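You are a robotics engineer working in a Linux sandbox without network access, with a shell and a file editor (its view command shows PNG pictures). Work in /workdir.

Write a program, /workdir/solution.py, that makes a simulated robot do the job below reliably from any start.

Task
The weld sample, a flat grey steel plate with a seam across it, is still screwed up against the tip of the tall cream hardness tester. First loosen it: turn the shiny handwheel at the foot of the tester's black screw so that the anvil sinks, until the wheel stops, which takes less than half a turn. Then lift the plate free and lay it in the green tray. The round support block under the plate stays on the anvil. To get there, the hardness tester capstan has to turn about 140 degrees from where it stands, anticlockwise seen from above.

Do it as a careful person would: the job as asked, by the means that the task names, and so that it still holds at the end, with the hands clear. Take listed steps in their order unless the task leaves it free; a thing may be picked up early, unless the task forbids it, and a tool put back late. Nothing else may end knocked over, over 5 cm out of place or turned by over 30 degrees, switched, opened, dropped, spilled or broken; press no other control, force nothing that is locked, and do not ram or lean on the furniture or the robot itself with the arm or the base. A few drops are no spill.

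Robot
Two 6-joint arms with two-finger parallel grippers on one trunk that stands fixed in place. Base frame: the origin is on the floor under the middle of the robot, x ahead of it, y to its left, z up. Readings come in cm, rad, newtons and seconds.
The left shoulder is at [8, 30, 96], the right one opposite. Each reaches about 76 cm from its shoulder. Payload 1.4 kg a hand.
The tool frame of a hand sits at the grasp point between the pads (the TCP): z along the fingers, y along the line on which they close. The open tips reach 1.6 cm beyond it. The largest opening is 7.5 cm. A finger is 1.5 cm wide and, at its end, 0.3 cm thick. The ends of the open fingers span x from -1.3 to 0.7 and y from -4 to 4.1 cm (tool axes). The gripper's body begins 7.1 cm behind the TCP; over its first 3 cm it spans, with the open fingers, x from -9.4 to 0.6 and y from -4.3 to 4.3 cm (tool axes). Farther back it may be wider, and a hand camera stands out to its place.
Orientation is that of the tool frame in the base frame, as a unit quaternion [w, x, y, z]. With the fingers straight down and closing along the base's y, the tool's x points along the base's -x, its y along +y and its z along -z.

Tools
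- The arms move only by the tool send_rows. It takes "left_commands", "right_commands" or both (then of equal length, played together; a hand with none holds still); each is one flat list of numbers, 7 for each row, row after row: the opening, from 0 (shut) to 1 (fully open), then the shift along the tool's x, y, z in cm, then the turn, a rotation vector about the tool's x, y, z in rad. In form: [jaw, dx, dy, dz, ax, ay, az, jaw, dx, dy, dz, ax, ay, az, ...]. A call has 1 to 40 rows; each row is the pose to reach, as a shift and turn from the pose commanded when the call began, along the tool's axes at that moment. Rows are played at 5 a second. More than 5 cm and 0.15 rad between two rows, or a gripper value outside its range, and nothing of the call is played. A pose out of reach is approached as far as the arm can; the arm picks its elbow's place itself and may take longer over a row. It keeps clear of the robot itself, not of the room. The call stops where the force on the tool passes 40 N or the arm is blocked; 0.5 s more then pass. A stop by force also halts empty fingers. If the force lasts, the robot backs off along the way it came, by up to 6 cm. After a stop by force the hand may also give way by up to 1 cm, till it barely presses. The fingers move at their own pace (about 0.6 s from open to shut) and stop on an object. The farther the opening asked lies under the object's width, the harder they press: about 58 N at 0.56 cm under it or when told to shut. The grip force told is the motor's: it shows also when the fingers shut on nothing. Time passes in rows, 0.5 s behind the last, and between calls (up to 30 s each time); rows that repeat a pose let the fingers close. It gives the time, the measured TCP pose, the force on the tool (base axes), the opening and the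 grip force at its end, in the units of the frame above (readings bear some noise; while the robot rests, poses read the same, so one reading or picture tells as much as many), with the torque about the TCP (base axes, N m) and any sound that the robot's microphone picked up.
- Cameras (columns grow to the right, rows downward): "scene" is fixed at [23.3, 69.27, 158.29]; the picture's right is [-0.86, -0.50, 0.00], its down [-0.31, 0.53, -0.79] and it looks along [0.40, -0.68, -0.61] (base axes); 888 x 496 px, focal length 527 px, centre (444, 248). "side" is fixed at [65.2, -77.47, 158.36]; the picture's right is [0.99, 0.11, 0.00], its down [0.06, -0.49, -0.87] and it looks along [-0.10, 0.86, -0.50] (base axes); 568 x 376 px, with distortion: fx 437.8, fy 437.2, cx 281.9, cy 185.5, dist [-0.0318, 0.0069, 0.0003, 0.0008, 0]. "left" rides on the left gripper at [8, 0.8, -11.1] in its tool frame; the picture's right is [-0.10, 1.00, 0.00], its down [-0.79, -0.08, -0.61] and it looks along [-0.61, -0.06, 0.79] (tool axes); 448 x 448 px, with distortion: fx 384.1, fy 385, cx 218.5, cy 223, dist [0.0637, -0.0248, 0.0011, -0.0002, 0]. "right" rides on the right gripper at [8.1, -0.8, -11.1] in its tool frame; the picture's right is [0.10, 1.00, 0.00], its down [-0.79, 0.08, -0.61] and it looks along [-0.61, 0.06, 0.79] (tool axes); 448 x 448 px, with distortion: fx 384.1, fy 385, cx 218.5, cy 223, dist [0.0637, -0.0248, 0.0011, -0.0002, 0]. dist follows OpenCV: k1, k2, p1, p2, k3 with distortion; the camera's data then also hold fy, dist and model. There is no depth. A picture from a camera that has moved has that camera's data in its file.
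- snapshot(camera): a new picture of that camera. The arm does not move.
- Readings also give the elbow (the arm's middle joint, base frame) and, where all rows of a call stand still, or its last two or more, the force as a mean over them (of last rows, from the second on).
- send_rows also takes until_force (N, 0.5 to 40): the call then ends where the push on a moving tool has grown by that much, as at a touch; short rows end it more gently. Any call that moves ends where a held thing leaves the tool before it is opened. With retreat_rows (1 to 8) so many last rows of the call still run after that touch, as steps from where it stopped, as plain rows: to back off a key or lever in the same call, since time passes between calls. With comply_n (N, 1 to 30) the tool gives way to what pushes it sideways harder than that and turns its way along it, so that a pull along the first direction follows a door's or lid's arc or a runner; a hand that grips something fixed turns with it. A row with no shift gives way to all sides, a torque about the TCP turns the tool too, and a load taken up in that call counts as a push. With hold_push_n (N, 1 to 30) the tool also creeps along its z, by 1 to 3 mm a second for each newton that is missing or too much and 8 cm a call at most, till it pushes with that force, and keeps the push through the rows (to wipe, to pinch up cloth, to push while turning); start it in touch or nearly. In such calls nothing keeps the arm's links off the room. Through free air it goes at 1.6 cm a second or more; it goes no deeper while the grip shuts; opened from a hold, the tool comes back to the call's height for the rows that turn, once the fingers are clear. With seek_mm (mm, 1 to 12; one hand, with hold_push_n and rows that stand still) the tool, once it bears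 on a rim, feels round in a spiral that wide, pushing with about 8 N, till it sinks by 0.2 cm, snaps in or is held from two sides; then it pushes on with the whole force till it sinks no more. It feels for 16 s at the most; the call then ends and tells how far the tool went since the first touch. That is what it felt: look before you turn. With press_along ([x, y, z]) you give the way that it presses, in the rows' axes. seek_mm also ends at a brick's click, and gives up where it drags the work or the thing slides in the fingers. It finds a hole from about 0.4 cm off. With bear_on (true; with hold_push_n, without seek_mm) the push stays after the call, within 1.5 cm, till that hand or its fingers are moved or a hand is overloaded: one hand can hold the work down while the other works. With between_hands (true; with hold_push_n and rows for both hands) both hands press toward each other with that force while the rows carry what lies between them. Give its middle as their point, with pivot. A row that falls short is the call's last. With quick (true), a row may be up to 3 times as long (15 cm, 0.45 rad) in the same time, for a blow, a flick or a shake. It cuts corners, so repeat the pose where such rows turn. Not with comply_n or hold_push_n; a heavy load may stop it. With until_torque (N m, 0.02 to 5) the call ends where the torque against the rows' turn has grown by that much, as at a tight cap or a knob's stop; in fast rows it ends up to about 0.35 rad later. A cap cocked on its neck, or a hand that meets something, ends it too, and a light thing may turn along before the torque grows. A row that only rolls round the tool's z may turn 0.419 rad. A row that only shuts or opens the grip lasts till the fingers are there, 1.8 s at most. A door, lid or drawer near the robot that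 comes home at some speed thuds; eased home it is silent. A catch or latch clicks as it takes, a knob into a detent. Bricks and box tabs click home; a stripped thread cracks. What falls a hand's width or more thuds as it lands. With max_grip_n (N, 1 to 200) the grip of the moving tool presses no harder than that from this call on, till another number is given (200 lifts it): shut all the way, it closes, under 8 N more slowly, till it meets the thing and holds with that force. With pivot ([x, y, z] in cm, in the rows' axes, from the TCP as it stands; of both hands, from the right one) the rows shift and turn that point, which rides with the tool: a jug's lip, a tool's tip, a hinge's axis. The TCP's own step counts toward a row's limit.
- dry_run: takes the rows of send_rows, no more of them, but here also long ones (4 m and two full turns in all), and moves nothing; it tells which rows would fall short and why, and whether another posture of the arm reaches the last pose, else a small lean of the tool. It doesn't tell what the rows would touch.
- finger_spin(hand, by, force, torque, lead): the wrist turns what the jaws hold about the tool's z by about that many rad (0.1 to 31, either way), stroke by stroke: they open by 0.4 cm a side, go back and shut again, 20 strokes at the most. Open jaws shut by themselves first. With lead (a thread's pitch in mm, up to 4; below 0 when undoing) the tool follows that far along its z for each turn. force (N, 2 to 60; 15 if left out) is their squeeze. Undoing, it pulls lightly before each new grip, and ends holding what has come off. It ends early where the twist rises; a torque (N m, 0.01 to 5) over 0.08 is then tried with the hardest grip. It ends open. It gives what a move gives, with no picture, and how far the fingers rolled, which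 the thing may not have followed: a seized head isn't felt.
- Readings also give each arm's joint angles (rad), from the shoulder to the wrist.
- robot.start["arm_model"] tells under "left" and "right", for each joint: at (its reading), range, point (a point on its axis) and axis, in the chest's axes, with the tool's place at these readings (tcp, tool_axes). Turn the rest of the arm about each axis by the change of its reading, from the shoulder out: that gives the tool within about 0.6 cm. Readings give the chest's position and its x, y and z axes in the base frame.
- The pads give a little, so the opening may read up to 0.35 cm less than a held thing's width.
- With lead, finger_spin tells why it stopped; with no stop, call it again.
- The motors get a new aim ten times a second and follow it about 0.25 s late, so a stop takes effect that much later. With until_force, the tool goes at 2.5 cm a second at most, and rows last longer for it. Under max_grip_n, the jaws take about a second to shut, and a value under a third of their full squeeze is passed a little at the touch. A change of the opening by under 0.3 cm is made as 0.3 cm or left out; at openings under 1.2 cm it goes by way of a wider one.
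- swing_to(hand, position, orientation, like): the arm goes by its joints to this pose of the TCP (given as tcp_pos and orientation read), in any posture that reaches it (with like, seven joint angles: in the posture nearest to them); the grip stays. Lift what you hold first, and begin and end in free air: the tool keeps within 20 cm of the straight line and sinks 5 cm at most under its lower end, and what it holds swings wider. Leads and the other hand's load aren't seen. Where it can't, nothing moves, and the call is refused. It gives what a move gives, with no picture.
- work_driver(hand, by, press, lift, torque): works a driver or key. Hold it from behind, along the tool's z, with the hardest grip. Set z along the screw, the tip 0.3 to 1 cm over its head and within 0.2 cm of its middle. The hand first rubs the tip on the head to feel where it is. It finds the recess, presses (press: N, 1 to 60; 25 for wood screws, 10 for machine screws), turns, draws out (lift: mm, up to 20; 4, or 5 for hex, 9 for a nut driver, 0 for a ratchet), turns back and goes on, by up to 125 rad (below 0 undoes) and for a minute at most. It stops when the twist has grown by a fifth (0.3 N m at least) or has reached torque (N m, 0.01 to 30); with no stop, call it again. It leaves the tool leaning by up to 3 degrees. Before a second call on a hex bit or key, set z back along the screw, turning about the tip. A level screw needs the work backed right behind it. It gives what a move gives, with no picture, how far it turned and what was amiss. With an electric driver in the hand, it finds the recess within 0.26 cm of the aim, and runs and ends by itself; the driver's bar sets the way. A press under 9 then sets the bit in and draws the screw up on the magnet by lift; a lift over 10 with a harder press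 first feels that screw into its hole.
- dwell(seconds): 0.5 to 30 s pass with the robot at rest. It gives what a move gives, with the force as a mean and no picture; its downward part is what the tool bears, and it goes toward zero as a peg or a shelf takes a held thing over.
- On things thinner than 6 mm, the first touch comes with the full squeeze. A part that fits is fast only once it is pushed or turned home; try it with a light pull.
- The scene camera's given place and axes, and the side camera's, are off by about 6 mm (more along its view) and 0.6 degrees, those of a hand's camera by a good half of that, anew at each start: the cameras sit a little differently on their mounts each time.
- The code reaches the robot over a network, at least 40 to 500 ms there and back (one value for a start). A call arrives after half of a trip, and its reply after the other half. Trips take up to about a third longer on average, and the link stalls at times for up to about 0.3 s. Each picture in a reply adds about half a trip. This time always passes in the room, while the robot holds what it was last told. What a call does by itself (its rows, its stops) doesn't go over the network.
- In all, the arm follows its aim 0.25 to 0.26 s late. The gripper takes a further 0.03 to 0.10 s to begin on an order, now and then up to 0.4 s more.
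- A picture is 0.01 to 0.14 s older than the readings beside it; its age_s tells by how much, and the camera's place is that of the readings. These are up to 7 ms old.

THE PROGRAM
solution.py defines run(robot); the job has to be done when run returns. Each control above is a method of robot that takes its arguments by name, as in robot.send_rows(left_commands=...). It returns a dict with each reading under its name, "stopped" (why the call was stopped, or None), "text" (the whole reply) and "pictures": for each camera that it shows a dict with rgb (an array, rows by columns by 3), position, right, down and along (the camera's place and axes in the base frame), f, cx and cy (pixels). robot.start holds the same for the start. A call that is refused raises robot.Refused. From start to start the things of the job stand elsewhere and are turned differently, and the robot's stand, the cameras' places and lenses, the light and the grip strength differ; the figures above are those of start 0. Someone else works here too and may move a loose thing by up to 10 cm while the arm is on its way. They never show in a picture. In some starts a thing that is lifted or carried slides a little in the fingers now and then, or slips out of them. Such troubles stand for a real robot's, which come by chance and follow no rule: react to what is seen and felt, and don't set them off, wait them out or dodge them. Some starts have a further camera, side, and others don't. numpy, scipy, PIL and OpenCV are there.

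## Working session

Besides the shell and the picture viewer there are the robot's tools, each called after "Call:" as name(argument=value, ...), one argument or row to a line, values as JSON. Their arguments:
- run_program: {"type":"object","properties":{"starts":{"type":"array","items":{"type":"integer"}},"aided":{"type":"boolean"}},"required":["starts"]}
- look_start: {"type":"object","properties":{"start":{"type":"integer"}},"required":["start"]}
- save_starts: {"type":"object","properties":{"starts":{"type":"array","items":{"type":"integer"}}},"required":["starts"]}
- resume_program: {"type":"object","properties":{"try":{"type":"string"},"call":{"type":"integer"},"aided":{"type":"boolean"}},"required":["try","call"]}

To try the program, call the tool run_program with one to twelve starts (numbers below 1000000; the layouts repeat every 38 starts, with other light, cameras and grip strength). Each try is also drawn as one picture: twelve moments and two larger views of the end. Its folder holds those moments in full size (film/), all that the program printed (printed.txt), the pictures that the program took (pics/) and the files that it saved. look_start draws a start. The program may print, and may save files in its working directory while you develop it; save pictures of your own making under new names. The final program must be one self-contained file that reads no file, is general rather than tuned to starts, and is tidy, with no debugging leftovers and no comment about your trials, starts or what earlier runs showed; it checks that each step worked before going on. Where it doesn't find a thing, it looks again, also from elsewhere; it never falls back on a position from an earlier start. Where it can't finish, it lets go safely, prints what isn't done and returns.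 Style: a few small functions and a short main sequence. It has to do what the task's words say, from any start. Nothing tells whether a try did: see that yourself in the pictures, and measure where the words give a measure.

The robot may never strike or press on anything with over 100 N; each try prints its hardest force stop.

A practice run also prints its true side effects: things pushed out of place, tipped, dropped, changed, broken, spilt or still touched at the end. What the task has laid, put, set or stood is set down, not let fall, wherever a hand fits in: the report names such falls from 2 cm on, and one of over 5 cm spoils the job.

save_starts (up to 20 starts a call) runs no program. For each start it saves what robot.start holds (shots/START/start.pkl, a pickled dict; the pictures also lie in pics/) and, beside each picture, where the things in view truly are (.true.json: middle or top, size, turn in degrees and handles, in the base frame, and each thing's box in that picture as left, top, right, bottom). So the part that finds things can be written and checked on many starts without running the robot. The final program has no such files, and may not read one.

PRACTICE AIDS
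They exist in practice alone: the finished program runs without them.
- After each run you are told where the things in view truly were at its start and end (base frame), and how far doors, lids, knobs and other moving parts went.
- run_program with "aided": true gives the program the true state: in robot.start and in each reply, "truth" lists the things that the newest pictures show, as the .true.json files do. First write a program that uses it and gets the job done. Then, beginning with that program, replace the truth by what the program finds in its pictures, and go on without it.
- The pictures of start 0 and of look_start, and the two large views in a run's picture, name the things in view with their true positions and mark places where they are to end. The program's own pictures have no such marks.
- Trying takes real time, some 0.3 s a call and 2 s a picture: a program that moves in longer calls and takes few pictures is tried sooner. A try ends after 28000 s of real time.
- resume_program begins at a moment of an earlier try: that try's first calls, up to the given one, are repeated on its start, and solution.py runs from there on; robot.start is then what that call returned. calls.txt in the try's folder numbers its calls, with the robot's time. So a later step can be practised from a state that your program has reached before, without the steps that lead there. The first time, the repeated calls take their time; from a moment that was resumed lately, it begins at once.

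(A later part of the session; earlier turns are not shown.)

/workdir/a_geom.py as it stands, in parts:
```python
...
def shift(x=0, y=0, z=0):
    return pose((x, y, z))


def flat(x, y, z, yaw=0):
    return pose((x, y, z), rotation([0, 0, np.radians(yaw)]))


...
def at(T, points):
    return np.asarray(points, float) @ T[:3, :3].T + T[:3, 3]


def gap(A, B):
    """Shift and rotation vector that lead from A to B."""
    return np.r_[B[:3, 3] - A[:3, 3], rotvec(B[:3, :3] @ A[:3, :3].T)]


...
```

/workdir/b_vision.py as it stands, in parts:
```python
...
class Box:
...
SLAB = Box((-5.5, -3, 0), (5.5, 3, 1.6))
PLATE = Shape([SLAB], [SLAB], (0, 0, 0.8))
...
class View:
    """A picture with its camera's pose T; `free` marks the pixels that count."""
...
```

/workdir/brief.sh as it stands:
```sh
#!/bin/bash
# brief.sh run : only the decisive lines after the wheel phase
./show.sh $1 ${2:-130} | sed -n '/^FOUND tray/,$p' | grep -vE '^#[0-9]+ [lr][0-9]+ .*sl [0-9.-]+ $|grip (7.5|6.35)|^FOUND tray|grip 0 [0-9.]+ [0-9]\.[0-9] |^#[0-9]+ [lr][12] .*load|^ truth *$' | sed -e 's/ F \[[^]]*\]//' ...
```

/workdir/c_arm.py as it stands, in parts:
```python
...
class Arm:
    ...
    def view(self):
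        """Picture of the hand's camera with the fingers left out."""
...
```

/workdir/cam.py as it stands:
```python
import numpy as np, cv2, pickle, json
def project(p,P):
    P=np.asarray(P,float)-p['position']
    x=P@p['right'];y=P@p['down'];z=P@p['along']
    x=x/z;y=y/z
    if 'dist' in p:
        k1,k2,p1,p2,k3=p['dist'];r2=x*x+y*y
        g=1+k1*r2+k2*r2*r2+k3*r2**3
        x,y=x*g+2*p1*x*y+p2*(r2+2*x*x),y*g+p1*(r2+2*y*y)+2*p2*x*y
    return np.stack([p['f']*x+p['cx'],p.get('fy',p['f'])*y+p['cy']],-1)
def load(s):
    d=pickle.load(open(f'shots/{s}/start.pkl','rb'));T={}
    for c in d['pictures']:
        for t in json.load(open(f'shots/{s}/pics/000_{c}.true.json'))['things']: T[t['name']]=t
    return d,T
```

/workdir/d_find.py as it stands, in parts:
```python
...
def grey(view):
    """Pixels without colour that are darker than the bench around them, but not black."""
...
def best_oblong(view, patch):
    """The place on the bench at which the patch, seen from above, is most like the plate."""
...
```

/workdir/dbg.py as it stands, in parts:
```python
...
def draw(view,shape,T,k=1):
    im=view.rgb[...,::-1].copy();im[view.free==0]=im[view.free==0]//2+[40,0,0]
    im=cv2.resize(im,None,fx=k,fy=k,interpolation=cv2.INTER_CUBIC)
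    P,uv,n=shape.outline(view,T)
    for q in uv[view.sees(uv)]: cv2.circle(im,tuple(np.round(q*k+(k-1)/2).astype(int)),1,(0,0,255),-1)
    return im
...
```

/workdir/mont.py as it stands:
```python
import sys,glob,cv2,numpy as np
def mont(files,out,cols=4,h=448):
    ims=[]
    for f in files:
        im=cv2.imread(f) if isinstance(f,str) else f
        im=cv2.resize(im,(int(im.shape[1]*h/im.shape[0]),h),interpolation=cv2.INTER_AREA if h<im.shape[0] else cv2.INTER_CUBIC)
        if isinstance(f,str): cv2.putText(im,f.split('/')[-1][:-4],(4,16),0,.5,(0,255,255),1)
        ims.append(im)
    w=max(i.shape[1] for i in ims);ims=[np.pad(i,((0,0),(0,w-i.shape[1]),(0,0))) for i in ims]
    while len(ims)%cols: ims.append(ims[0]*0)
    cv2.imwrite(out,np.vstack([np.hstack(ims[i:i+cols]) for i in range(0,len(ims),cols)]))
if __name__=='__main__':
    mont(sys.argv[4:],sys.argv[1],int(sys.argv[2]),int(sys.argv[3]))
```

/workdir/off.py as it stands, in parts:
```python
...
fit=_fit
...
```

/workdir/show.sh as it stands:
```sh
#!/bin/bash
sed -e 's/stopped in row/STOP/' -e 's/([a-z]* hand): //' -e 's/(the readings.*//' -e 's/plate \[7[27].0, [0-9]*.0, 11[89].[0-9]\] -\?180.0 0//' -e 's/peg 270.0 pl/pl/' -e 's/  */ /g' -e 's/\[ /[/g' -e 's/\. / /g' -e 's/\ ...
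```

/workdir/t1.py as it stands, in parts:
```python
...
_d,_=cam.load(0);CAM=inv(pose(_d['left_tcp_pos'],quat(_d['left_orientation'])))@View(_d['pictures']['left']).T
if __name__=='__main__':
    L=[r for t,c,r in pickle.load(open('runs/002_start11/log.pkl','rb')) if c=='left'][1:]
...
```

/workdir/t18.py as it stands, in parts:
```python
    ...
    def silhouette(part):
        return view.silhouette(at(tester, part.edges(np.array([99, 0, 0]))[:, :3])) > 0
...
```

```bash
cd /workdir && ./brief.sh 021_start12 140; echo ------; ./brief.sh 021_start13 140
```

```text
PLAN 5 right 50 [57.1 1 ] 0
#34 fit 0.71 [-0.7 1.3 -1.2] [1.7 2.1 2 ]
#37 fit 0.65 [-0.1 -0.1 -0.1] [-0.1 0.1 -0.4]
#44 grip 0 5.98 59.8 
 truth peg 269.9 plate [58.5, 1.9, 87.5] -180.0 7
PLAN 4 right 45 [58.4 0.9] 0
#56 fit 0.50 [0.9 1.5 0.8] [-1.4 -2 -0.1]
#66 fit 0.84 [-0.4 -0.7 1 ] [0.1 -1.3 -8.2]
#66 fit 0.30 [-0.4 -0.3 2.5] [-0.2 -1.2 -13.1]
#66 fit 0.52 [0.9 -0.1 -1.2] [-2 5 1]
 spot plate 66 0.83 [65.1 2.6] 2
FOUND plate [65.1 2.6] 2 truth peg 269.9 plate [64.1, 1.9, 86.8] -180.0 0
PLAN 63 left 45 [65.1 2.6] 2
PLAN 6 right 50 [57.1 1 ] 0
PLAN 34 left 45 [65.1 2.6] 2
#71 fit 0.94 [-1.7 0.4 -1.5] [3 2.9 -2.7]
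#74 fit 0.82 [-0.1 -0.5 0.1] [0.2 -0.1 -0.4]
#79 grip 0 5.98 59.8 
#80 l37 [55 0.9 87.8] [0 44 0] e [-0.2 -0.2 0.8] lag 1.7 w 5.98 sl 1.05 load -0.4
 truth peg 269.9 plate [56.1, 0.0, 86.8] 178.0 0
 truth peg 269.9 plate [55.9, 0.2, 86.8] 178.0 0
#99 fit 0.94 [-3 -0.8 0.7] [0.2 -1.2 0.2]
#99 fit 0.33 [0.8 -0.4 1.9] [1.4 -1.7 -14.6]
#99 fit 0.42 [0.4 -1.6 -1.4] [-1.3 0.3 -11.3]
 spot plate 99 0.94 [57 0.7] 0
FOUND plate [57 0.7] 0 truth peg 269.9 plate [55.9, 0.2, 86.8] 178.0 0
PLAN 3 right 50 [57 0.7] 0
#106 fit 0.85 [-0.6 -0.1 0.6] [-1.4 -2.1 -1.2]
#111 fit 0.83 [-0 0 0] [-0.1 -0.2 -0 ]
#117 grip 0 5.98 59.3 
#118 r23 [53.7 -15.9 97.4] [-1 45 -0] e [0.4 -0.4 -0.7] lag 6.8 w 5.98 sl 1.38 load 8.1
#119 match 0.97 [1.5 0 ] -4.5 truth peg 269.9 plate [53.6, -15.7, 96.3] 178.0 4
sight True [-2 -0.9 0.2] [0.9 0.2 -0.2]
#120 r27 [61.3 -15.9 88.3] [-1 49 0] e [0.5 -0.4 0.7] lag 1.9 w 5.98 sl 0.97 load -1.4
 truth peg 269.9 plate [63.4, -15.1, 87.2] 178.0 0
 truth peg 269.9 plate [63.3, -15.1, 87.2] 178.0 0
#134 match 0.87 [-0.8 -0 ] 0.9 truth peg 269.9 plate [63.5, -15.0, 87.2] 178.0 0
 truth peg 269.9 plate [63.5, -15.0, 87.2] 178.0 0
 
------
PLAN 6 right 55 [59 -2.7] 14
#33 fit 0.64 [-0.8 -0.3 0.2] [0.8 0.2 2.7]
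#36 fit 0.55 [-0.4 0.2 -0 ] [0.3 0.2 -0.1]
#43 grip 0 5.97 53.7 
 truth plate [56.4, -4.7, 86.8] -166.0 0
PLAN 2 right 55 [59.2 -2.9] 14
#55 fit 0.86 [-2.1 -3.5 -2 ] [-3 1.9 2.8]
#58 fit 0.84 [0.4 0.8 0.1] [-1.1 2.6 -0.5]
#62 fit 0.84 [0 0 0] [0 0 0.1]
#68 grip 0 5.97 53.8 
#69 r23 [60.5 -2.5 102.6] [17 39 5] e [5.3 17.1 4.4] lag 0.0 w 0.0 sl 0.56 STOP 9 (right): LOST
 truth plate [56.6, -4.4, 86.8] -160.0 0
#75 match 0.97 [0.7 2.3] 0.0 truth plate [56.6, -4.4, 86.8] -160.0 0
#82 fit 0.61 [3 -0.7 -2.5] [-4.3 3.4 2.1]
#82 fit 0.54 [1.6 -0.2 0.4] [-0.8 -0.7 1.1]
#82 fit 0.31 [-0.1 1.5 1.3] [-0.5 -0 -11.7]
 spot plate 82 0.59 [57.5 -7.3] 22
#80 fit 0.45 [0.9 0.5 -1.4] [-1.3 0.3 1.9]
#80 fit 0.42 [-0.7 1.9 0.9] [-0.3 -1.7 2.3]
#80 fit 0.45 [0.3 0.2 -1 ] [0.4 1.5 1.2]
 spot plate 80 0.39 [51.2 -7.6] 22
#78 fit 0.42 [-1.1 -0.7 -2.1] [-1.8 -0.6 -11.9]
#78 fit 0.46 [-0.3 0.3 -0 ] [-0.1 0.1 -0.1]
#78 fit 0.45 [0.1 -1.3 2.5] [0 -2 6.3]
 spot plate 78 0.16 [57.6 -30.3] 6
#89 fit 0.33 [0.7 -1.9 -0.9] [-1.5 0.2 13.2]
#89 fit 0.72 [-1.7 0.9 0.6] [-3.1 0.1 -0.2]
#89 fit 0.25 [-1.3 0.6 -2.1] [-0.4 -0.3 0.6]
 spot plate 89 0.71 [57.3 -6.3] 20
FOUND plate [57.3 -6.3] 20 truth plate [56.6, -4.4, 86.8] -160.0 0
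PLAN 2 right 55 [57.3 -6.3] 20
#94 fit 0.98 [0 0.5 -2.5] [-4.1 4.1 1.4]
#96 fit 0.87 [0.1 0.3 0.1] [-0.1 0.3 0.4]
#99 grip 0 5.97 54.2 
#100 r21 [55.1 -19.9 98 ] [-3 46 -1] e [-0.1 -0.3 -0.2] lag 6.3 w 5.97 sl 1.10 load 9.3
#101 match 0.98 [-1.5 -3 ] 2.1 truth plate [56.0, -17.6, 97.0] 178.0 9
sight False [0 0 -0.1] [0 0 -0]
#102 r5 [53.5 -23 98.3] [-0 45 -0] e [-0.2 -0.2 0.1] lag 5.9 w 5.97 sl 1.26 load 8.7
#103 match 0.97 [0.4 0 ] -2.1 truth plate [54.4, -20.9, 97.4] -180.0 10
sight True [0 0 -0.3] [-1.2 -0.2 1.3]
#104 r26 [60.7 -23 88 ] [1 55 1] e [-0.4 -0.2 0.3] lag 1.4 w 5.97 sl 0.71 load -0.5
 truth plate [61.5, -21.0, 87.2] 178.0 0
 truth plate [61.2, -21.1, 87.2] 179.0 0
#118 match 0.87 [-0.4 0.3] -3.6 truth plate [61.2, -21.1, 87.2] 179.0 0
 truth plate [61.2, -21.1, 87.2] 179.0 0
 
```

```bash
cd /workdir && R=runs/021_start14; ls $R | tr '\n' ' '; python mont.py m.png 4 400 $R/fit081.png $R/spot081.png $R/spot116.png $R/fit122.png $R/fit137.png $R/spot147.png $R/fit094.png $R/fit052.png && echo ok
```

```text
calls.txt film film.png fit005.png fit007.png fit009.png fit014.png fit016.png fit018.png fit021.png fit028.png fit030.png fit033.png fit035.png fit052.png fit055.png fit077.png fit079.png fit081.png fit088.png fit094.png fit096.png fit109.png fit116.png fit122.png fit132.png fit137.png fit147.png fit153.png fit163.png fit169.png fit179.png fit185.png log.pkl pics printed.txt solution.py spot077.png spot079.png spot081.png spot088.png spot116.png spot132.png spot147.png spot163.png spot179.png ok
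```

View /workdir/m.png

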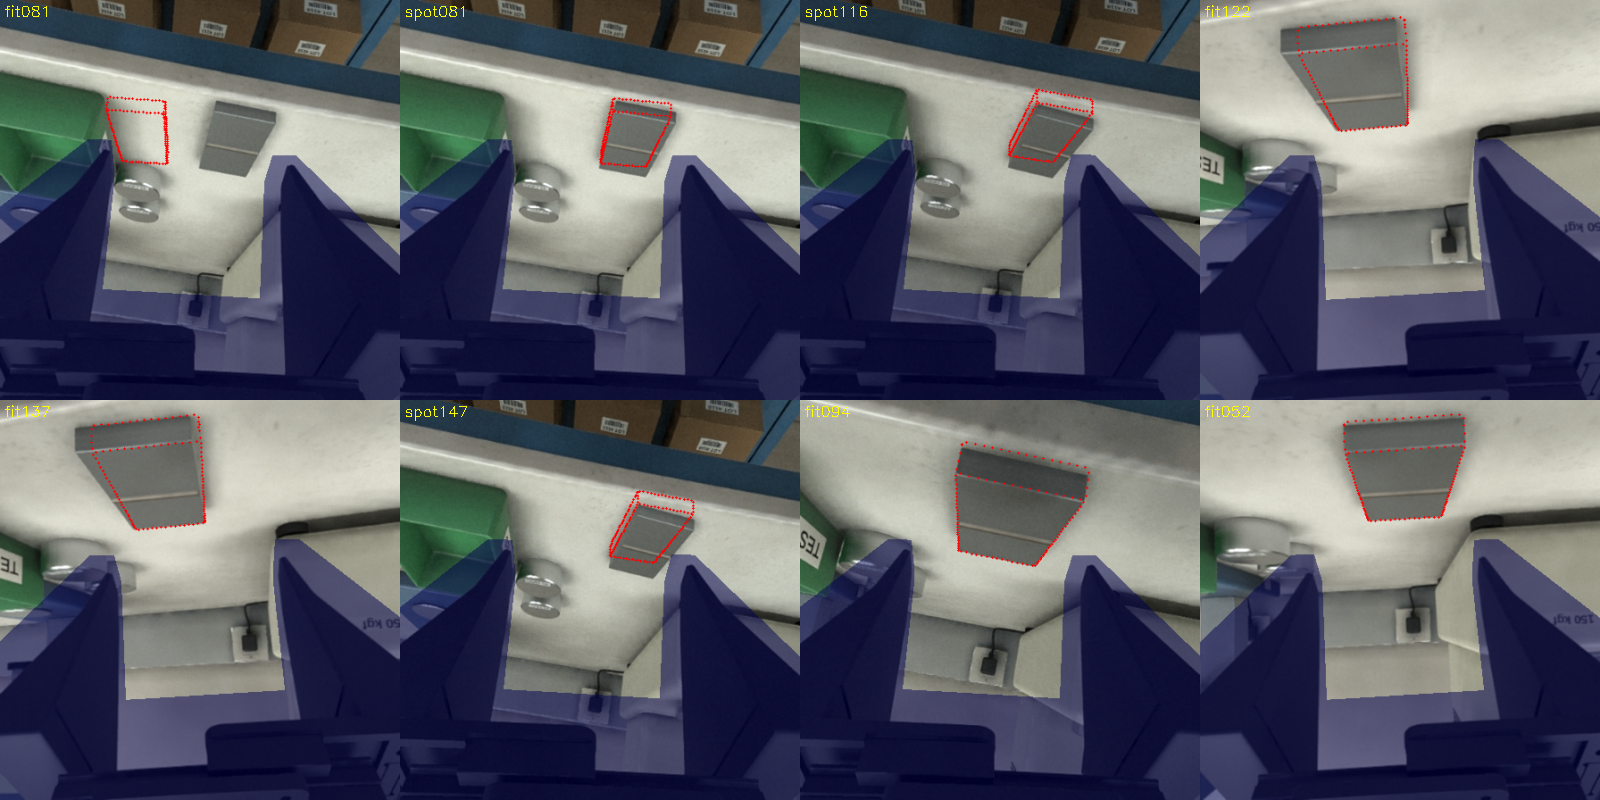

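```bash
cd /workdir && cat ds.py t23.py off.py; ls runs | tr '\n' ' '; nproc
```

```text
exec(open('off.py').read())
import re
def plate_set():
    out=[]
    for f in sorted(glob.glob('runs/0[2-9]*/log.pkl')):
        for e in pickle.load(open(f,'rb')):
            if e['parts']!=0: continue
            side=list(e['reply']['pictures'])[0];v=View(e['reply']['pictures'][side]);v.T=e['cam'];v.free=np.unpackbits(e['free']).reshape(448,448)
            t=truth(e['reply'],'weld sample');out.append((f[5:-8]+'#%d'%e['n'],v,t))
    return out
def fixed_set():
    """fixed-camera pictures of the plate on the bench"""
    out=[]
    for run,names,t in [('019_start2',['083_scene','084_side'],(56.3,-2.3,179)),('019_start2',['122_scene','123_side','138_scene'],(56.8,-1.3,175))]:
        for n in names: out.append((run+n,View(picfile(f'runs/{run}/pics/{n}.png')),dict(centre=[*t[:2],86.8],yaw=t[2])))
    for run,t in [('020_start5',(62.1,2.5,-171)),('020_start9',(62.1,-5.9,175))]:
        f=sorted(glob.glob(f'runs/{run}/pics/*scene.png'))[-1];out.append((run+'end',View(picfile(f)),dict(centre=[*t[:2],86.8],yaw=t[2])))
    return out
exec(open('ds.py').read())
import time
ims=[];out=[];t0=time.time()
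for f in sorted(glob.glob('runs/01[2-9]*/log.pkl')+glob.glob('runs/02*/log.pkl')):
    run=f[5:-8]
    for e in pickle.load(open(f,'rb')):
        if e['parts']!=1: continue
        side=list(e['reply']['pictures'])[0];v=View(e['reply']['pictures'][side]);v.T=e['cam'];v.free=np.unpackbits(e['free']).reshape(448,448)
        G=e['guesses'][0]
        T,s=fit(v,PLATE,[G@shift(x,y) for x,y in [(0,0),(2.5,0),(-2.5,0),(1,2.5),(1,-2.5)]])
        d=gap(e['T'],T)
        if e['share']<0.75 or s<0.75 or norm(d[:3])>0.4: print(run,e['n'],'%.2f > %.2f'%(e['share'],s),d[:3],np.degrees(d[3:]),gap(G,T)[:3])
        out.append(s)
print(len(out),(time.time()-t0)/len(out))
import os,json,glob
for f in ['a_geom.py','b_vision.py','c_arm.py','d_find.py','e_steps.py','dbg.py']:
    if os.path.exists(f): exec(open(f).read())
fit=_fit
from cam import load
from mont import mont
class Rb: pass
rb=Rb();rb.start=load(11)[0]
L=Arm(rb,'left');Rr=Arm(rb,'right')
def picfile(f):
    d=json.load(open(f[:-4]+'.json'));d['rgb']=cv2.imread(f)[...,::-1];return d
class Fake:
    def __init__(s,start): s.start=start;s.n=0
    def snapshot(s,**k): s.shot=s.r;return s.r
def replay(run,n,width=5.97):
    e=[e for e in pickle.load(open(f'runs/{run}/log.pkl','rb')) if e['n']==n][0]
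    side=list(e['reply']['pictures'])[0]
    rb=Fake(load(int(run.split('start')[1])%38)[0]);rb.r=e['reply'];a=Arm(rb,side);a.width=width
    a.view();a.error=gap(a.read@a.WRIST,e['cam']@inv(a.mount)@a.WRIST)
    return a,a.view(),e
002_start11 003_start11 004_start11 005_start11 006_start11 007_start11 008_start11 009_start11 010_start11 011_start11 012_start1 012_start12 013_start0 013_start13 013_start4 014_start0 014_start43 014_start48 014_start51 015_start43 016_start43 017_start39 017_start48 017_start50 017_start51 018_start50 019_start0 019_start2 019_start3 019_start39 019_start50 019_start51 020_start10 020_start11 020_start2 020_start5 020_start6 020_start7 020_start8 020_start9 021_start12 021_start13 021_start14 021_start15 021_start5 021_start9 2
```

```bash
cd /workdir && cat > t24.py <<'EOF'
exec(open('ds.py').read())
import time,sys
def pick_set():
    out=[]
    for f in sorted(glob.glob('runs/01[2-9]*/log.pkl')+glob.glob('runs/02*/log.pkl')):
        run=f[5:-8];seen=set()
        for e in pickle.load(open(f,'rb')):
            if e['parts']!=1 or len(e['guesses'])!=1 or e['n'] in seen: continue
            seen.add(e['n'])
            side=list(e['reply']['pictures'])[0];v=View(e['reply']['pictures'][side]);v.T=e['cam'];v.free=np.unpackbits(e['free']).reshape(448,448)
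            out.append((run+'#%d'%e['n'],v,e))
    return out
def iou(view,T,patch):
    inside=view.silhouette(at(T,SLAB.corners))*view.free
    near=cv2.dilate(inside,np.ones((41,41),np.uint8))
    return np.count_nonzero(inside&patch)/(np.count_nonzero(inside|(patch&near))+1)
if __name__=='__main__':
    ims=[];t0=time.time();S=pick_set();rows=[]
    for name,v,e in S:
        G=e['guesses'][0];patch=grey(v)
        O=best_oblong(v,patch*v.silhouette(at(G,Box((-14,-12,0),(14,12,1.6)).corners)))
        if O[:3,0]@G[:3,0]<0: O=O@flat(0,0,0,180)
        T,s=fit(v,PLATE,[O@flat(0,0,0,y) for y in (0,-12,12)],20)
        T0,s0=fit(v,PLATE,[G])
        d=gap(T0,T);i0,i1=iou(v,T0,patch),iou(v,T,patch);rows.append((s0,s,i0,i1))
        if s0<0.72 or s<0.72 or norm(d[:3])>0.5 or i1<0.85:
            print(name,'%.2f/%.2f > %.2f/%.2f'%(s0,i0,s,i1),d[:3],np.degrees(d[3:]),gap(G,T)[:3])
            im=draw(v,PLATE,T);im[patch>0,1]+=30;cv2.putText(im,name[4:],(2,440),0,.7,(0,255,255),2);ims.append(im)
    print(len(S),(time.time()-t0)/len(S))
    ims=[cv2.resize(i,(260,260),interpolation=cv2.INTER_AREA) for i in ims];ims+=[ims[0]*0]*(-len(ims)%7)
    cv2.imwrite('m.png',np.vstack([np.hstack(ims[i:i+7]) for i in range(0,len(ims),7)]))
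EOF
python t24.py
```

```text
012_start12#100 0.93/0.93 > 0.65/0.74 [ 1.9  0.  -0.3] [-0.1  4.8 -0.2] [2.8 1.6 0.3]
012_start12#102 0.80/0.83 > 0.57/0.75 [-0.5  0.   0. ] [ 0.2 -1.2  0.4] [-0.5  0.   0.1]
013_start0#55 0.79/0.84 > 0.77/0.84 [-0. -0.  0.] [-0.  0. -0.] [-0.  -0.2  0.1]
013_start13#49 0.86/0.95 > 0.62/0.95 [-0.3 -0.1  0.1] [ 1.2 -1.6  1. ] [-2.5 -3.7 -1.9]
013_start13#52 0.63/0.83 > 0.79/0.86 [ 0.1  0.  -0. ] [-0.1  0.3  0.1] [0.5 0.8 0.1]
014_start0#56 0.77/0.83 > 0.77/0.83 [-0. -0.  0.] [-0. -0. -0.] [-0.1 -0.1  0.1]
014_start43#49 0.82/0.89 > 0.59/0.54 [3.2 0.9 0. ] [ 0.2 -0.1  0.2] [4.1 2.3 0.5]
014_start43#52 0.79/0.83 > 0.80/0.82 [-0.  0.  0.] [0. 0. 0.] [-0.4  0.1  0.1]
017_start39#68 0.57/0.92 > 0.71/0.92 [ 1.6  0.8 -1.3] [-1.2 -3.6 -2. ] [ 0.3  5.5 -0.6]
017_start51#41 0.90/0.59 > 0.71/0.58 [-0.8  0.   0.1] [ 1.1 -4.2  1.2] [-0.1 -1.1 -1.9]
017_start51#62 0.83/0.49 > 0.59/0.31 [ 1.9 -0.1 -0.3] [-0.1  5.1 -0.6] [ 0.7  0.2 -0.4]
017_start51#64 0.84/0.46 > 0.52/0.27 [ 6.6  1.9 -1. ] [ -0.9   1.3 -90.2] [ 6.7  2.  -1. ]
019_start0#56 0.98/0.79 > 1.00/0.79 [ 0.1  0.  -0. ] [-0.1  0.4  0. ] [-0.9  2.6 -0.8]
019_start0#59 0.77/0.84 > 0.77/0.84 [-0. -0.  0.] [ 0. -0. -0.] [ 0.4 -0.4  0.2]
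019_start2#56 0.74/0.69 > 0.88/0.91 [ 1.  -0.  -0.2] [0.2 4.9 0.1] [ 2.2  1.9 -0.9]
019_start2#59 0.47/0.02 > 0.39/0.34 [13.8  7.2 -4. ] [1.4 2.6 1. ] [12.5  4.4  0.6]
019_start2#84 0.81/0.79 > 0.82/0.79 [0. 0. 0.] [ 0. -0.  0.] [0.1 0.4 0. ]
019_start3#56 0.33/0.81 > 0.48/0.72 [-0.2 -0.9 -1.9] [  1.3   1.8 -95.6] [ 0.3  3.2 -0.6]
019_start3#71 0.91/0.92 > 0.62/0.60 [2.8 0.8 0.1] [ 0.3 -0.4  0.2] [ 2.9 -1.5  0.3]
019_start3#96 0.85/0.85 > 0.85/0.85 [-0. -0.  0.] [0. 0. 0.] [-0.3  0.1  0. ]
019_start39#54 0.64/0.92 > 0.86/0.92 [ 1.1 -0.3 -0.8] [ 0.6 -1.8  0.7] [ 0.6 -3.1 -0.3]
019_start50#75 0.82/0.84 > 0.82/0.84 [ 0. -0. -0.] [ 0. -0. -0.] [-0.1  0.4  0.1]
019_start51#53 0.83/0.62 > 0.67/0.63 [0.2 0.1 0. ] [ 4.  -0.1 -0.3] [ 0.8 -0.8 -2. ]
019_start51#77 0.99/0.60 > 0.99/0.60 [-0. -0.  0.] [-0.  0. -0.] [-1.3  1.3 -0.1]
020_start10#55 0.86/0.88 > 0.61/0.77 [ 1.5  0.3 -0.3] [-1.6  4.1 -0.8] [ 1.2 -0.2  0.1]
020_start2#54 0.73/0.67 > 0.88/0.91 [ 1.  -0.  -0.2] [0.1 5.  0.1] [ 2.3  2.1 -0.8]
020_start2#57 0.59/0.71 > 0.68/0.81 [ 2.4  0.6 -0.7] [-2.4  2.6 -4. ] [ 3.5  0.5 -1.1]
020_start2#79 0.41/0.02 > 0.50/0.33 [-0.2 12.7  0.7] [ -2.5   2.4 -79.2] [-0.4 11.6  1.2]
020_start5#57 0.32/0.06 > 0.57/0.83 [ 5.1 -4.7 -0.9] [-3.2  1.8 -2.8] [ 4.  -5.4  0.6]
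020_start6#74 0.84/0.92 > 0.60/0.73 [ 1.5 -0.1 -0.3] [-0.5  4.9 -0.9] [ 2.8 -0.2  0.8]
020_start7#57 0.84/0.90 > 0.71/0.73 [ 1.3  0.  -0.3] [0.3 4.2 0.4] [3.3 2.8 0.3]
020_start9#57 0.38/0.41 > 0.90/0.77 [ 7.  -0.   1.5] [ 0.1 -7.  -0.2] [ 6.   1.8 -0.1]
020_start9#103 0.95/0.94 > 0.67/0.93 [-1.3  0.1  0.3] [-4.1 -2.5  0.2] [-1.   1.6 -1.5]
021_start12#56 0.50/0.37 > 0.85/0.82 [5.  0.  0.2] [-0.9 -0.2  0.1] [5.9 1.4 1. ]
021_start12#71 0.94/0.85 > 0.32/0.54 [ 9.2 -7.3  0.9] [-0.5 -2.8  1.7] [ 7.4 -6.9 -0.6]
021_start12#74 0.82/0.82 > 0.82/0.82 [-0. -0.  0.] [-0.  0. -0.] [-0.1 -0.5  0.1]
021_start12#106 0.85/0.86 > 0.60/0.69 [ 1.7 -0.1 -0.3] [-0.2  4.6 -0.9] [ 1.1 -0.2  0.3]
021_start12#111 0.83/0.66 > 0.83/0.65 [-0.1  0.  -0. ] [ 0.  -0.3  0. ] [-0.1  0.   0. ]
021_start13#55 0.86/0.96 > 0.34/0.61 [10.3 -5.9  1.7] [  1.7  -0.7 -18.1] [ 8.1 -9.5 -0.2]
021_start13#94 0.98/0.56 > 0.98/0.56 [-0. -0.  0.] [-0.  0. -0.] [-0.1  0.5 -2.5]
021_start14#94 0.85/0.93 > 0.33/0.52 [11.   1.2 -2. ] [-5.8  4.5  2.7] [10.2  2.4 -0.5]
021_start14#96 0.93/0.97 > 0.73/0.88 [ 0.6 -0.  -0. ] [0.2 0.6 0. ] [ 0.8 -0.3 -0.1]
021_start14#122 0.57/0.81 > 0.71/0.90 [-1.5  0.   0.8] [2.1 1.  2.8] [ 0.3 -2.5 -1.1]
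021_start14#137 0.53/0.82 > 0.68/0.90 [-1.4  0.   0.7] [2.  1.  2.6] [ 0.4 -2.2 -1.1]
021_start14#153 0.52/0.85 > 0.68/0.90 [-1.5  0.   0.8] [2.4 1.  3.3] [ 0.1 -2.5 -1.1]
021_start14#169 0.51/0.85 > 0.68/0.91 [-1.4 -0.1  0.7] [2.6 0.9 3.6] [ 0.1 -2.5 -1.1]
021_start14#185 0.53/0.86 > 0.77/0.91 [-0.9 -0.2  0.6] [0.3 1.5 2.9] [ 0.6 -2.6 -1.2]
021_start5#55 0.82/0.90 > 0.54/0.58 [ 6.3  1.1 -1.1] [-0.5  1.  -0.5] [ 6.3  1.  -1.1]
101 0.9026403261883424
```

View /workdir/m.png

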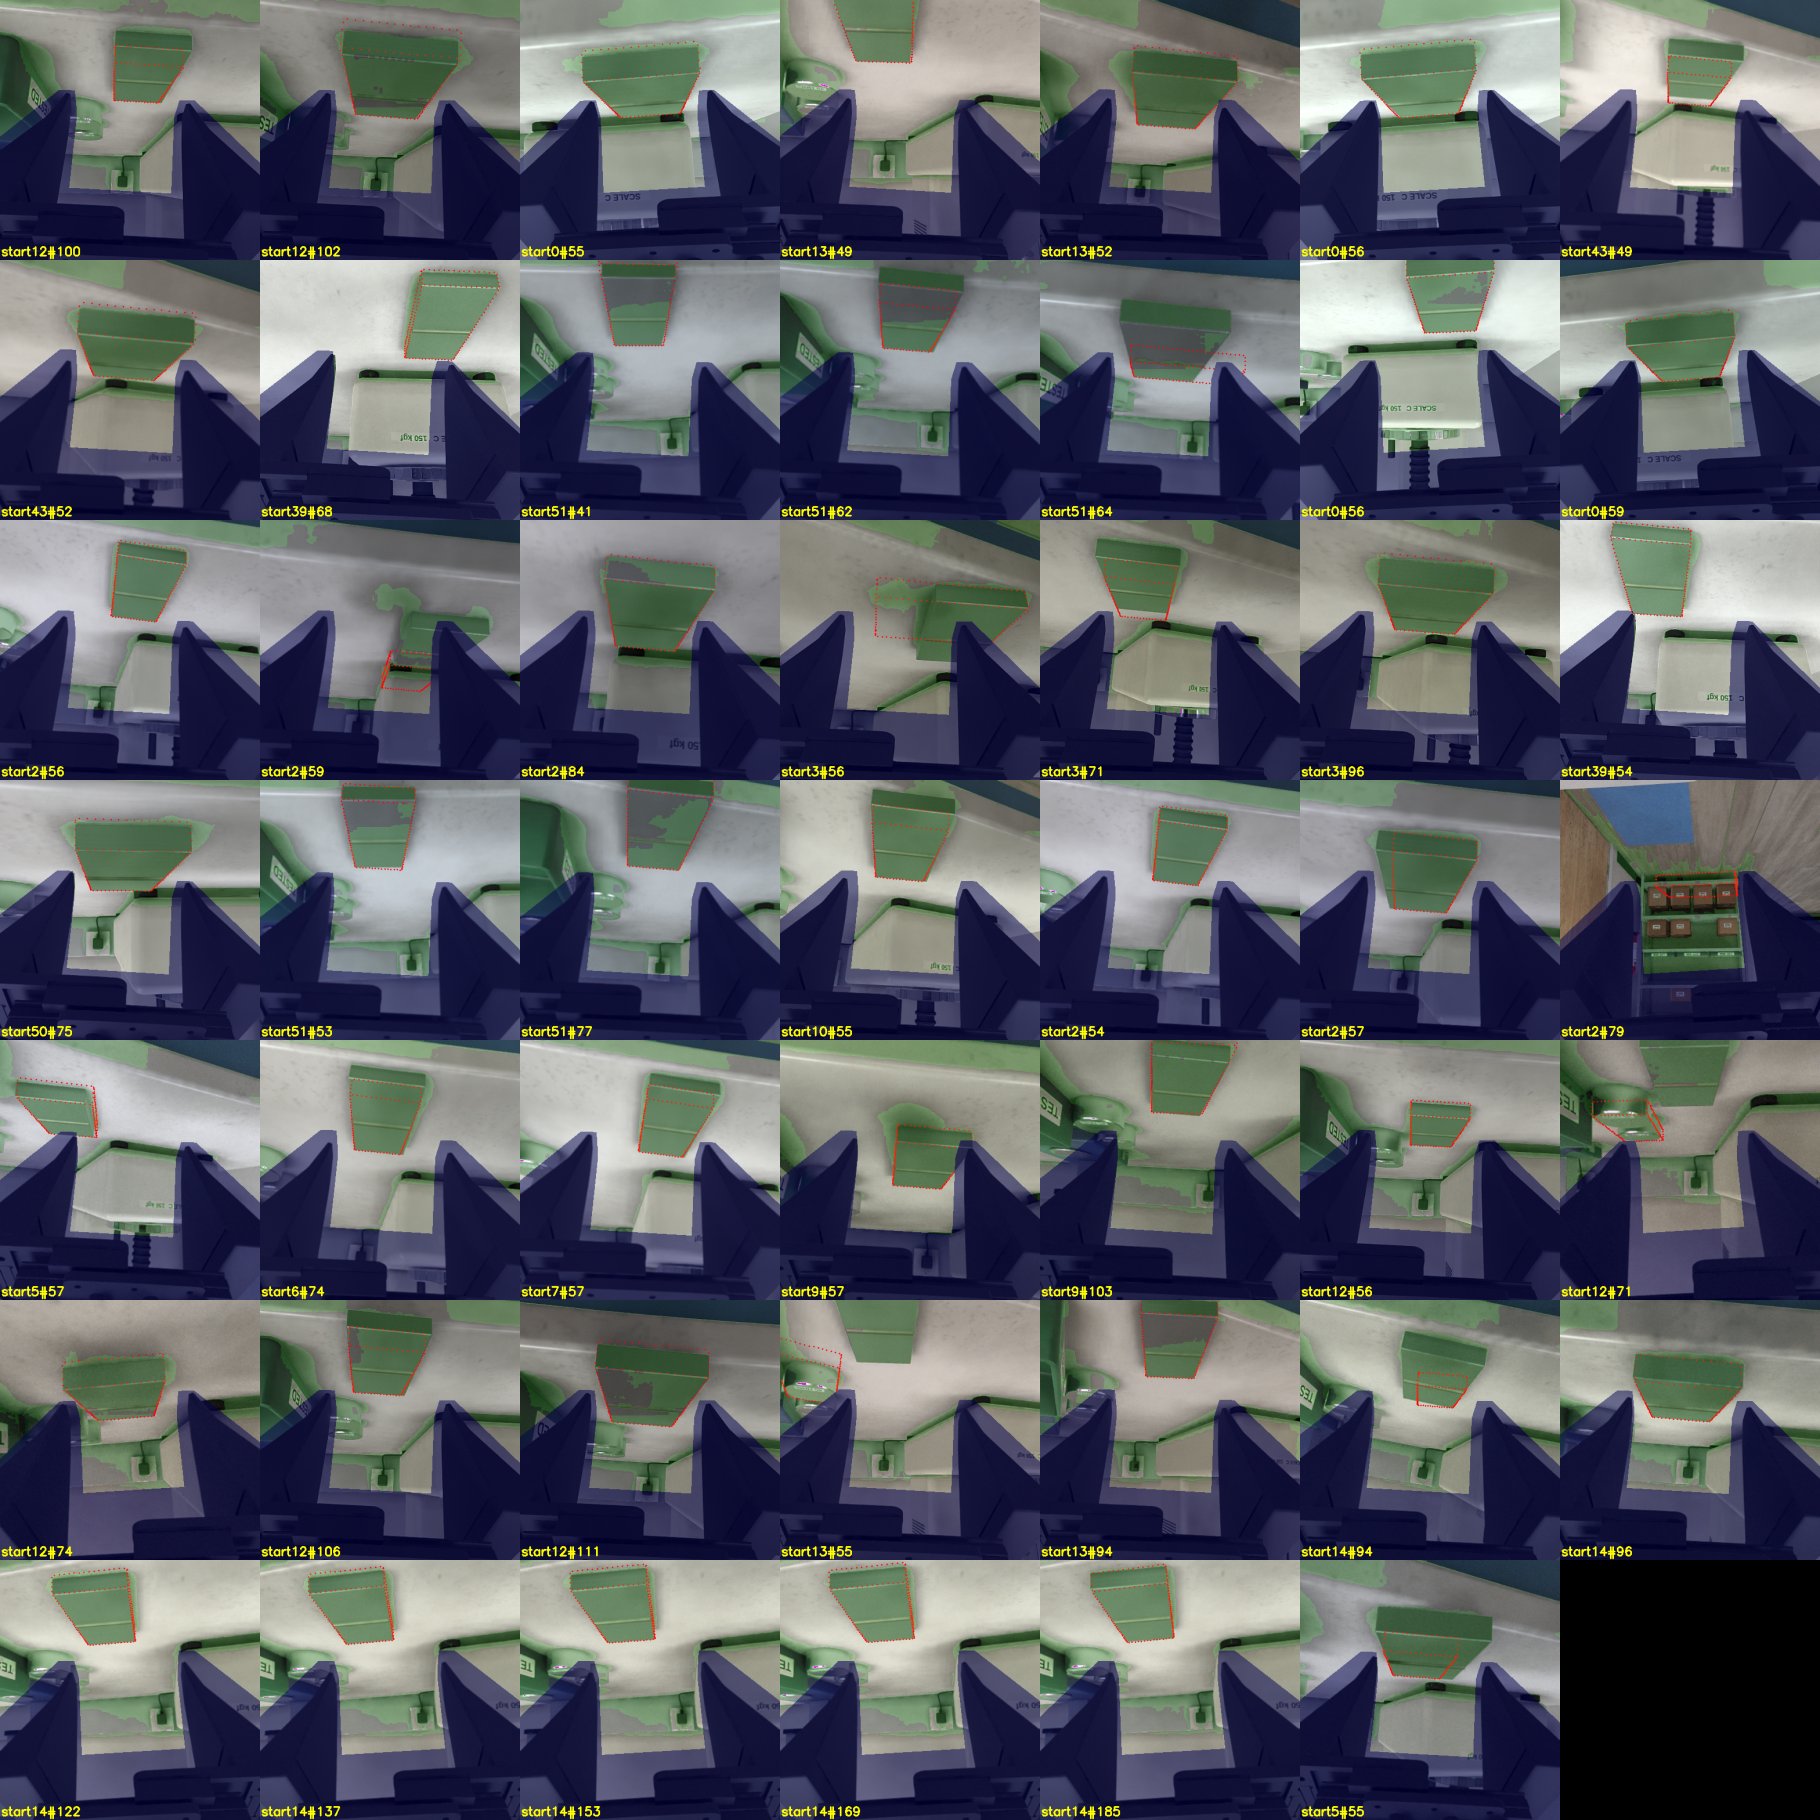

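```bash
cd /workdir && cat > t25.py <<'EOF'
__name__='x'
exec(open('t24.py').read())
def multi(view,G,stop=0.8,offs=None):
    best=(G,0);n=0
    for x,y in offs or product((0,3,-3),(0,3,-3)):
        n+=1
        best=max(best,fit(view,PLATE,[G@shift(x,y)]),key=lambda r:r[1])
        if best[1]>stop: break
    return best
if len(sys.argv)==1:
    ims=[];t0=time.time();S=pick_set();ref={}
    for name,v,e in S:
        G=e['guesses'][0];patch=grey(v)
        T,s=multi(v,G,1.1)
        T0,s0=fit(v,PLATE,[G]);ref[name]=(T,s)
        d=gap(T0,T);i0,i1=iou(v,T0,patch),iou(v,T,patch)
        if s0<0.72 or s<0.72 or norm(d[:3])>0.5:
            print(name,'%.2f/%.2f > %.2f/%.2f'%(s0,i0,s,i1),d[:3],np.degrees(d[3:]),gap(G,T)[:3])
            im=draw(v,PLATE,T);cv2.putText(im,name[4:]+' %.2f'%s,(2,440),0,.7,(0,255,255),2);ims.append(im)
    print(len(S),(time.time()-t0)/len(S));pickle.dump(ref,open('ref.pkl','wb'))
    ims=[cv2.resize(i,(260,260),interpolation=cv2.INTER_AREA) for i in ims];ims+=[ims[0]*0]*(-len(ims)%7)
    cv2.imwrite('m.png',np.vstack([np.hstack(ims[i:i+7]) for i in range(0,len(ims),7)]))
EOF
python t25.py
```

```text
013_start13#52 0.63/0.83 > 0.79/0.86 [ 0.1  0.  -0. ] [-0.   0.3  0.2] [0.5 0.8 0.1]
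017_start39#68 0.57/0.92 > 0.59/0.94 [ 0.2  0.1 -0.1] [0.2 0.2 0.2] [-1.1  4.8  0.6]
019_start2#56 0.74/0.69 > 0.88/0.91 [ 1.  -0.  -0.2] [0.2 4.9 0.1] [ 2.2  1.9 -0.9]
019_start2#59 0.47/0.02 > 0.62/0.04 [ 3.9  0.1 -0.6] [-0.9  1.   0.3] [ 2.6 -2.6  4. ]
019_start3#56 0.33/0.81 > 0.46/0.88 [ 0.2  0.7 -0.9] [-2.5  4.3 -0.5] [0.7 4.7 0.4]
019_start39#54 0.64/0.92 > 0.86/0.92 [ 1.1 -0.3 -0.8] [ 0.6 -1.7  0.7] [ 0.6 -3.1 -0.3]
020_start2#54 0.73/0.67 > 0.88/0.91 [ 1.  -0.  -0.2] [0.1 5.  0.1] [ 2.3  2.1 -0.8]
020_start2#57 0.59/0.71 > 0.88/0.93 [0.4 0.1 0.4] [-1.3  6.3 -2.1] [ 1.6 -0.   0. ]
020_start2#79 0.41/0.02 > 0.69/0.02 [-3.1 -0.3 -1.3] [ 0.4 -0.1  0.2] [-3.3 -1.4 -0.8]
020_start5#57 0.32/0.06 > 0.55/0.83 [ 5.  -4.7 -0.8] [-3.2  1.8 -2.6] [ 4.  -5.4  0.6]
020_start9#57 0.38/0.41 > 0.68/0.77 [ 6.5 -0.   1.4] [ 0.1 -9.9 -0.3] [ 5.5  1.8 -0.2]
021_start12#56 0.50/0.37 > 0.88/0.83 [5.2 0.  0.2] [ 0.1 -0.   0.2] [6.2 1.5 0.9]
021_start14#122 0.57/0.81 > 0.72/0.90 [-1.5  0.   0.8] [2.  1.  2.7] [ 0.3 -2.5 -1.1]
021_start14#137 0.53/0.82 > 0.69/0.90 [-1.4  0.   0.7] [1.9 1.  2.6] [ 0.4 -2.2 -1.1]
021_start14#153 0.52/0.85 > 0.70/0.89 [-1.  -0.2  0.6] [-0.6  1.5  3.2] [ 0.6 -2.7 -1.3]
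021_start14#169 0.51/0.85 > 0.69/0.93 [-1.2 -0.1  0.7] [2.6 1.4 3.4] [ 0.2 -2.5 -1.1]
021_start14#185 0.53/0.86 > 0.76/0.91 [-0.9 -0.2  0.5] [0.1 1.5 2.9] [ 0.7 -2.6 -1.2]
101 2.896238065001988
```

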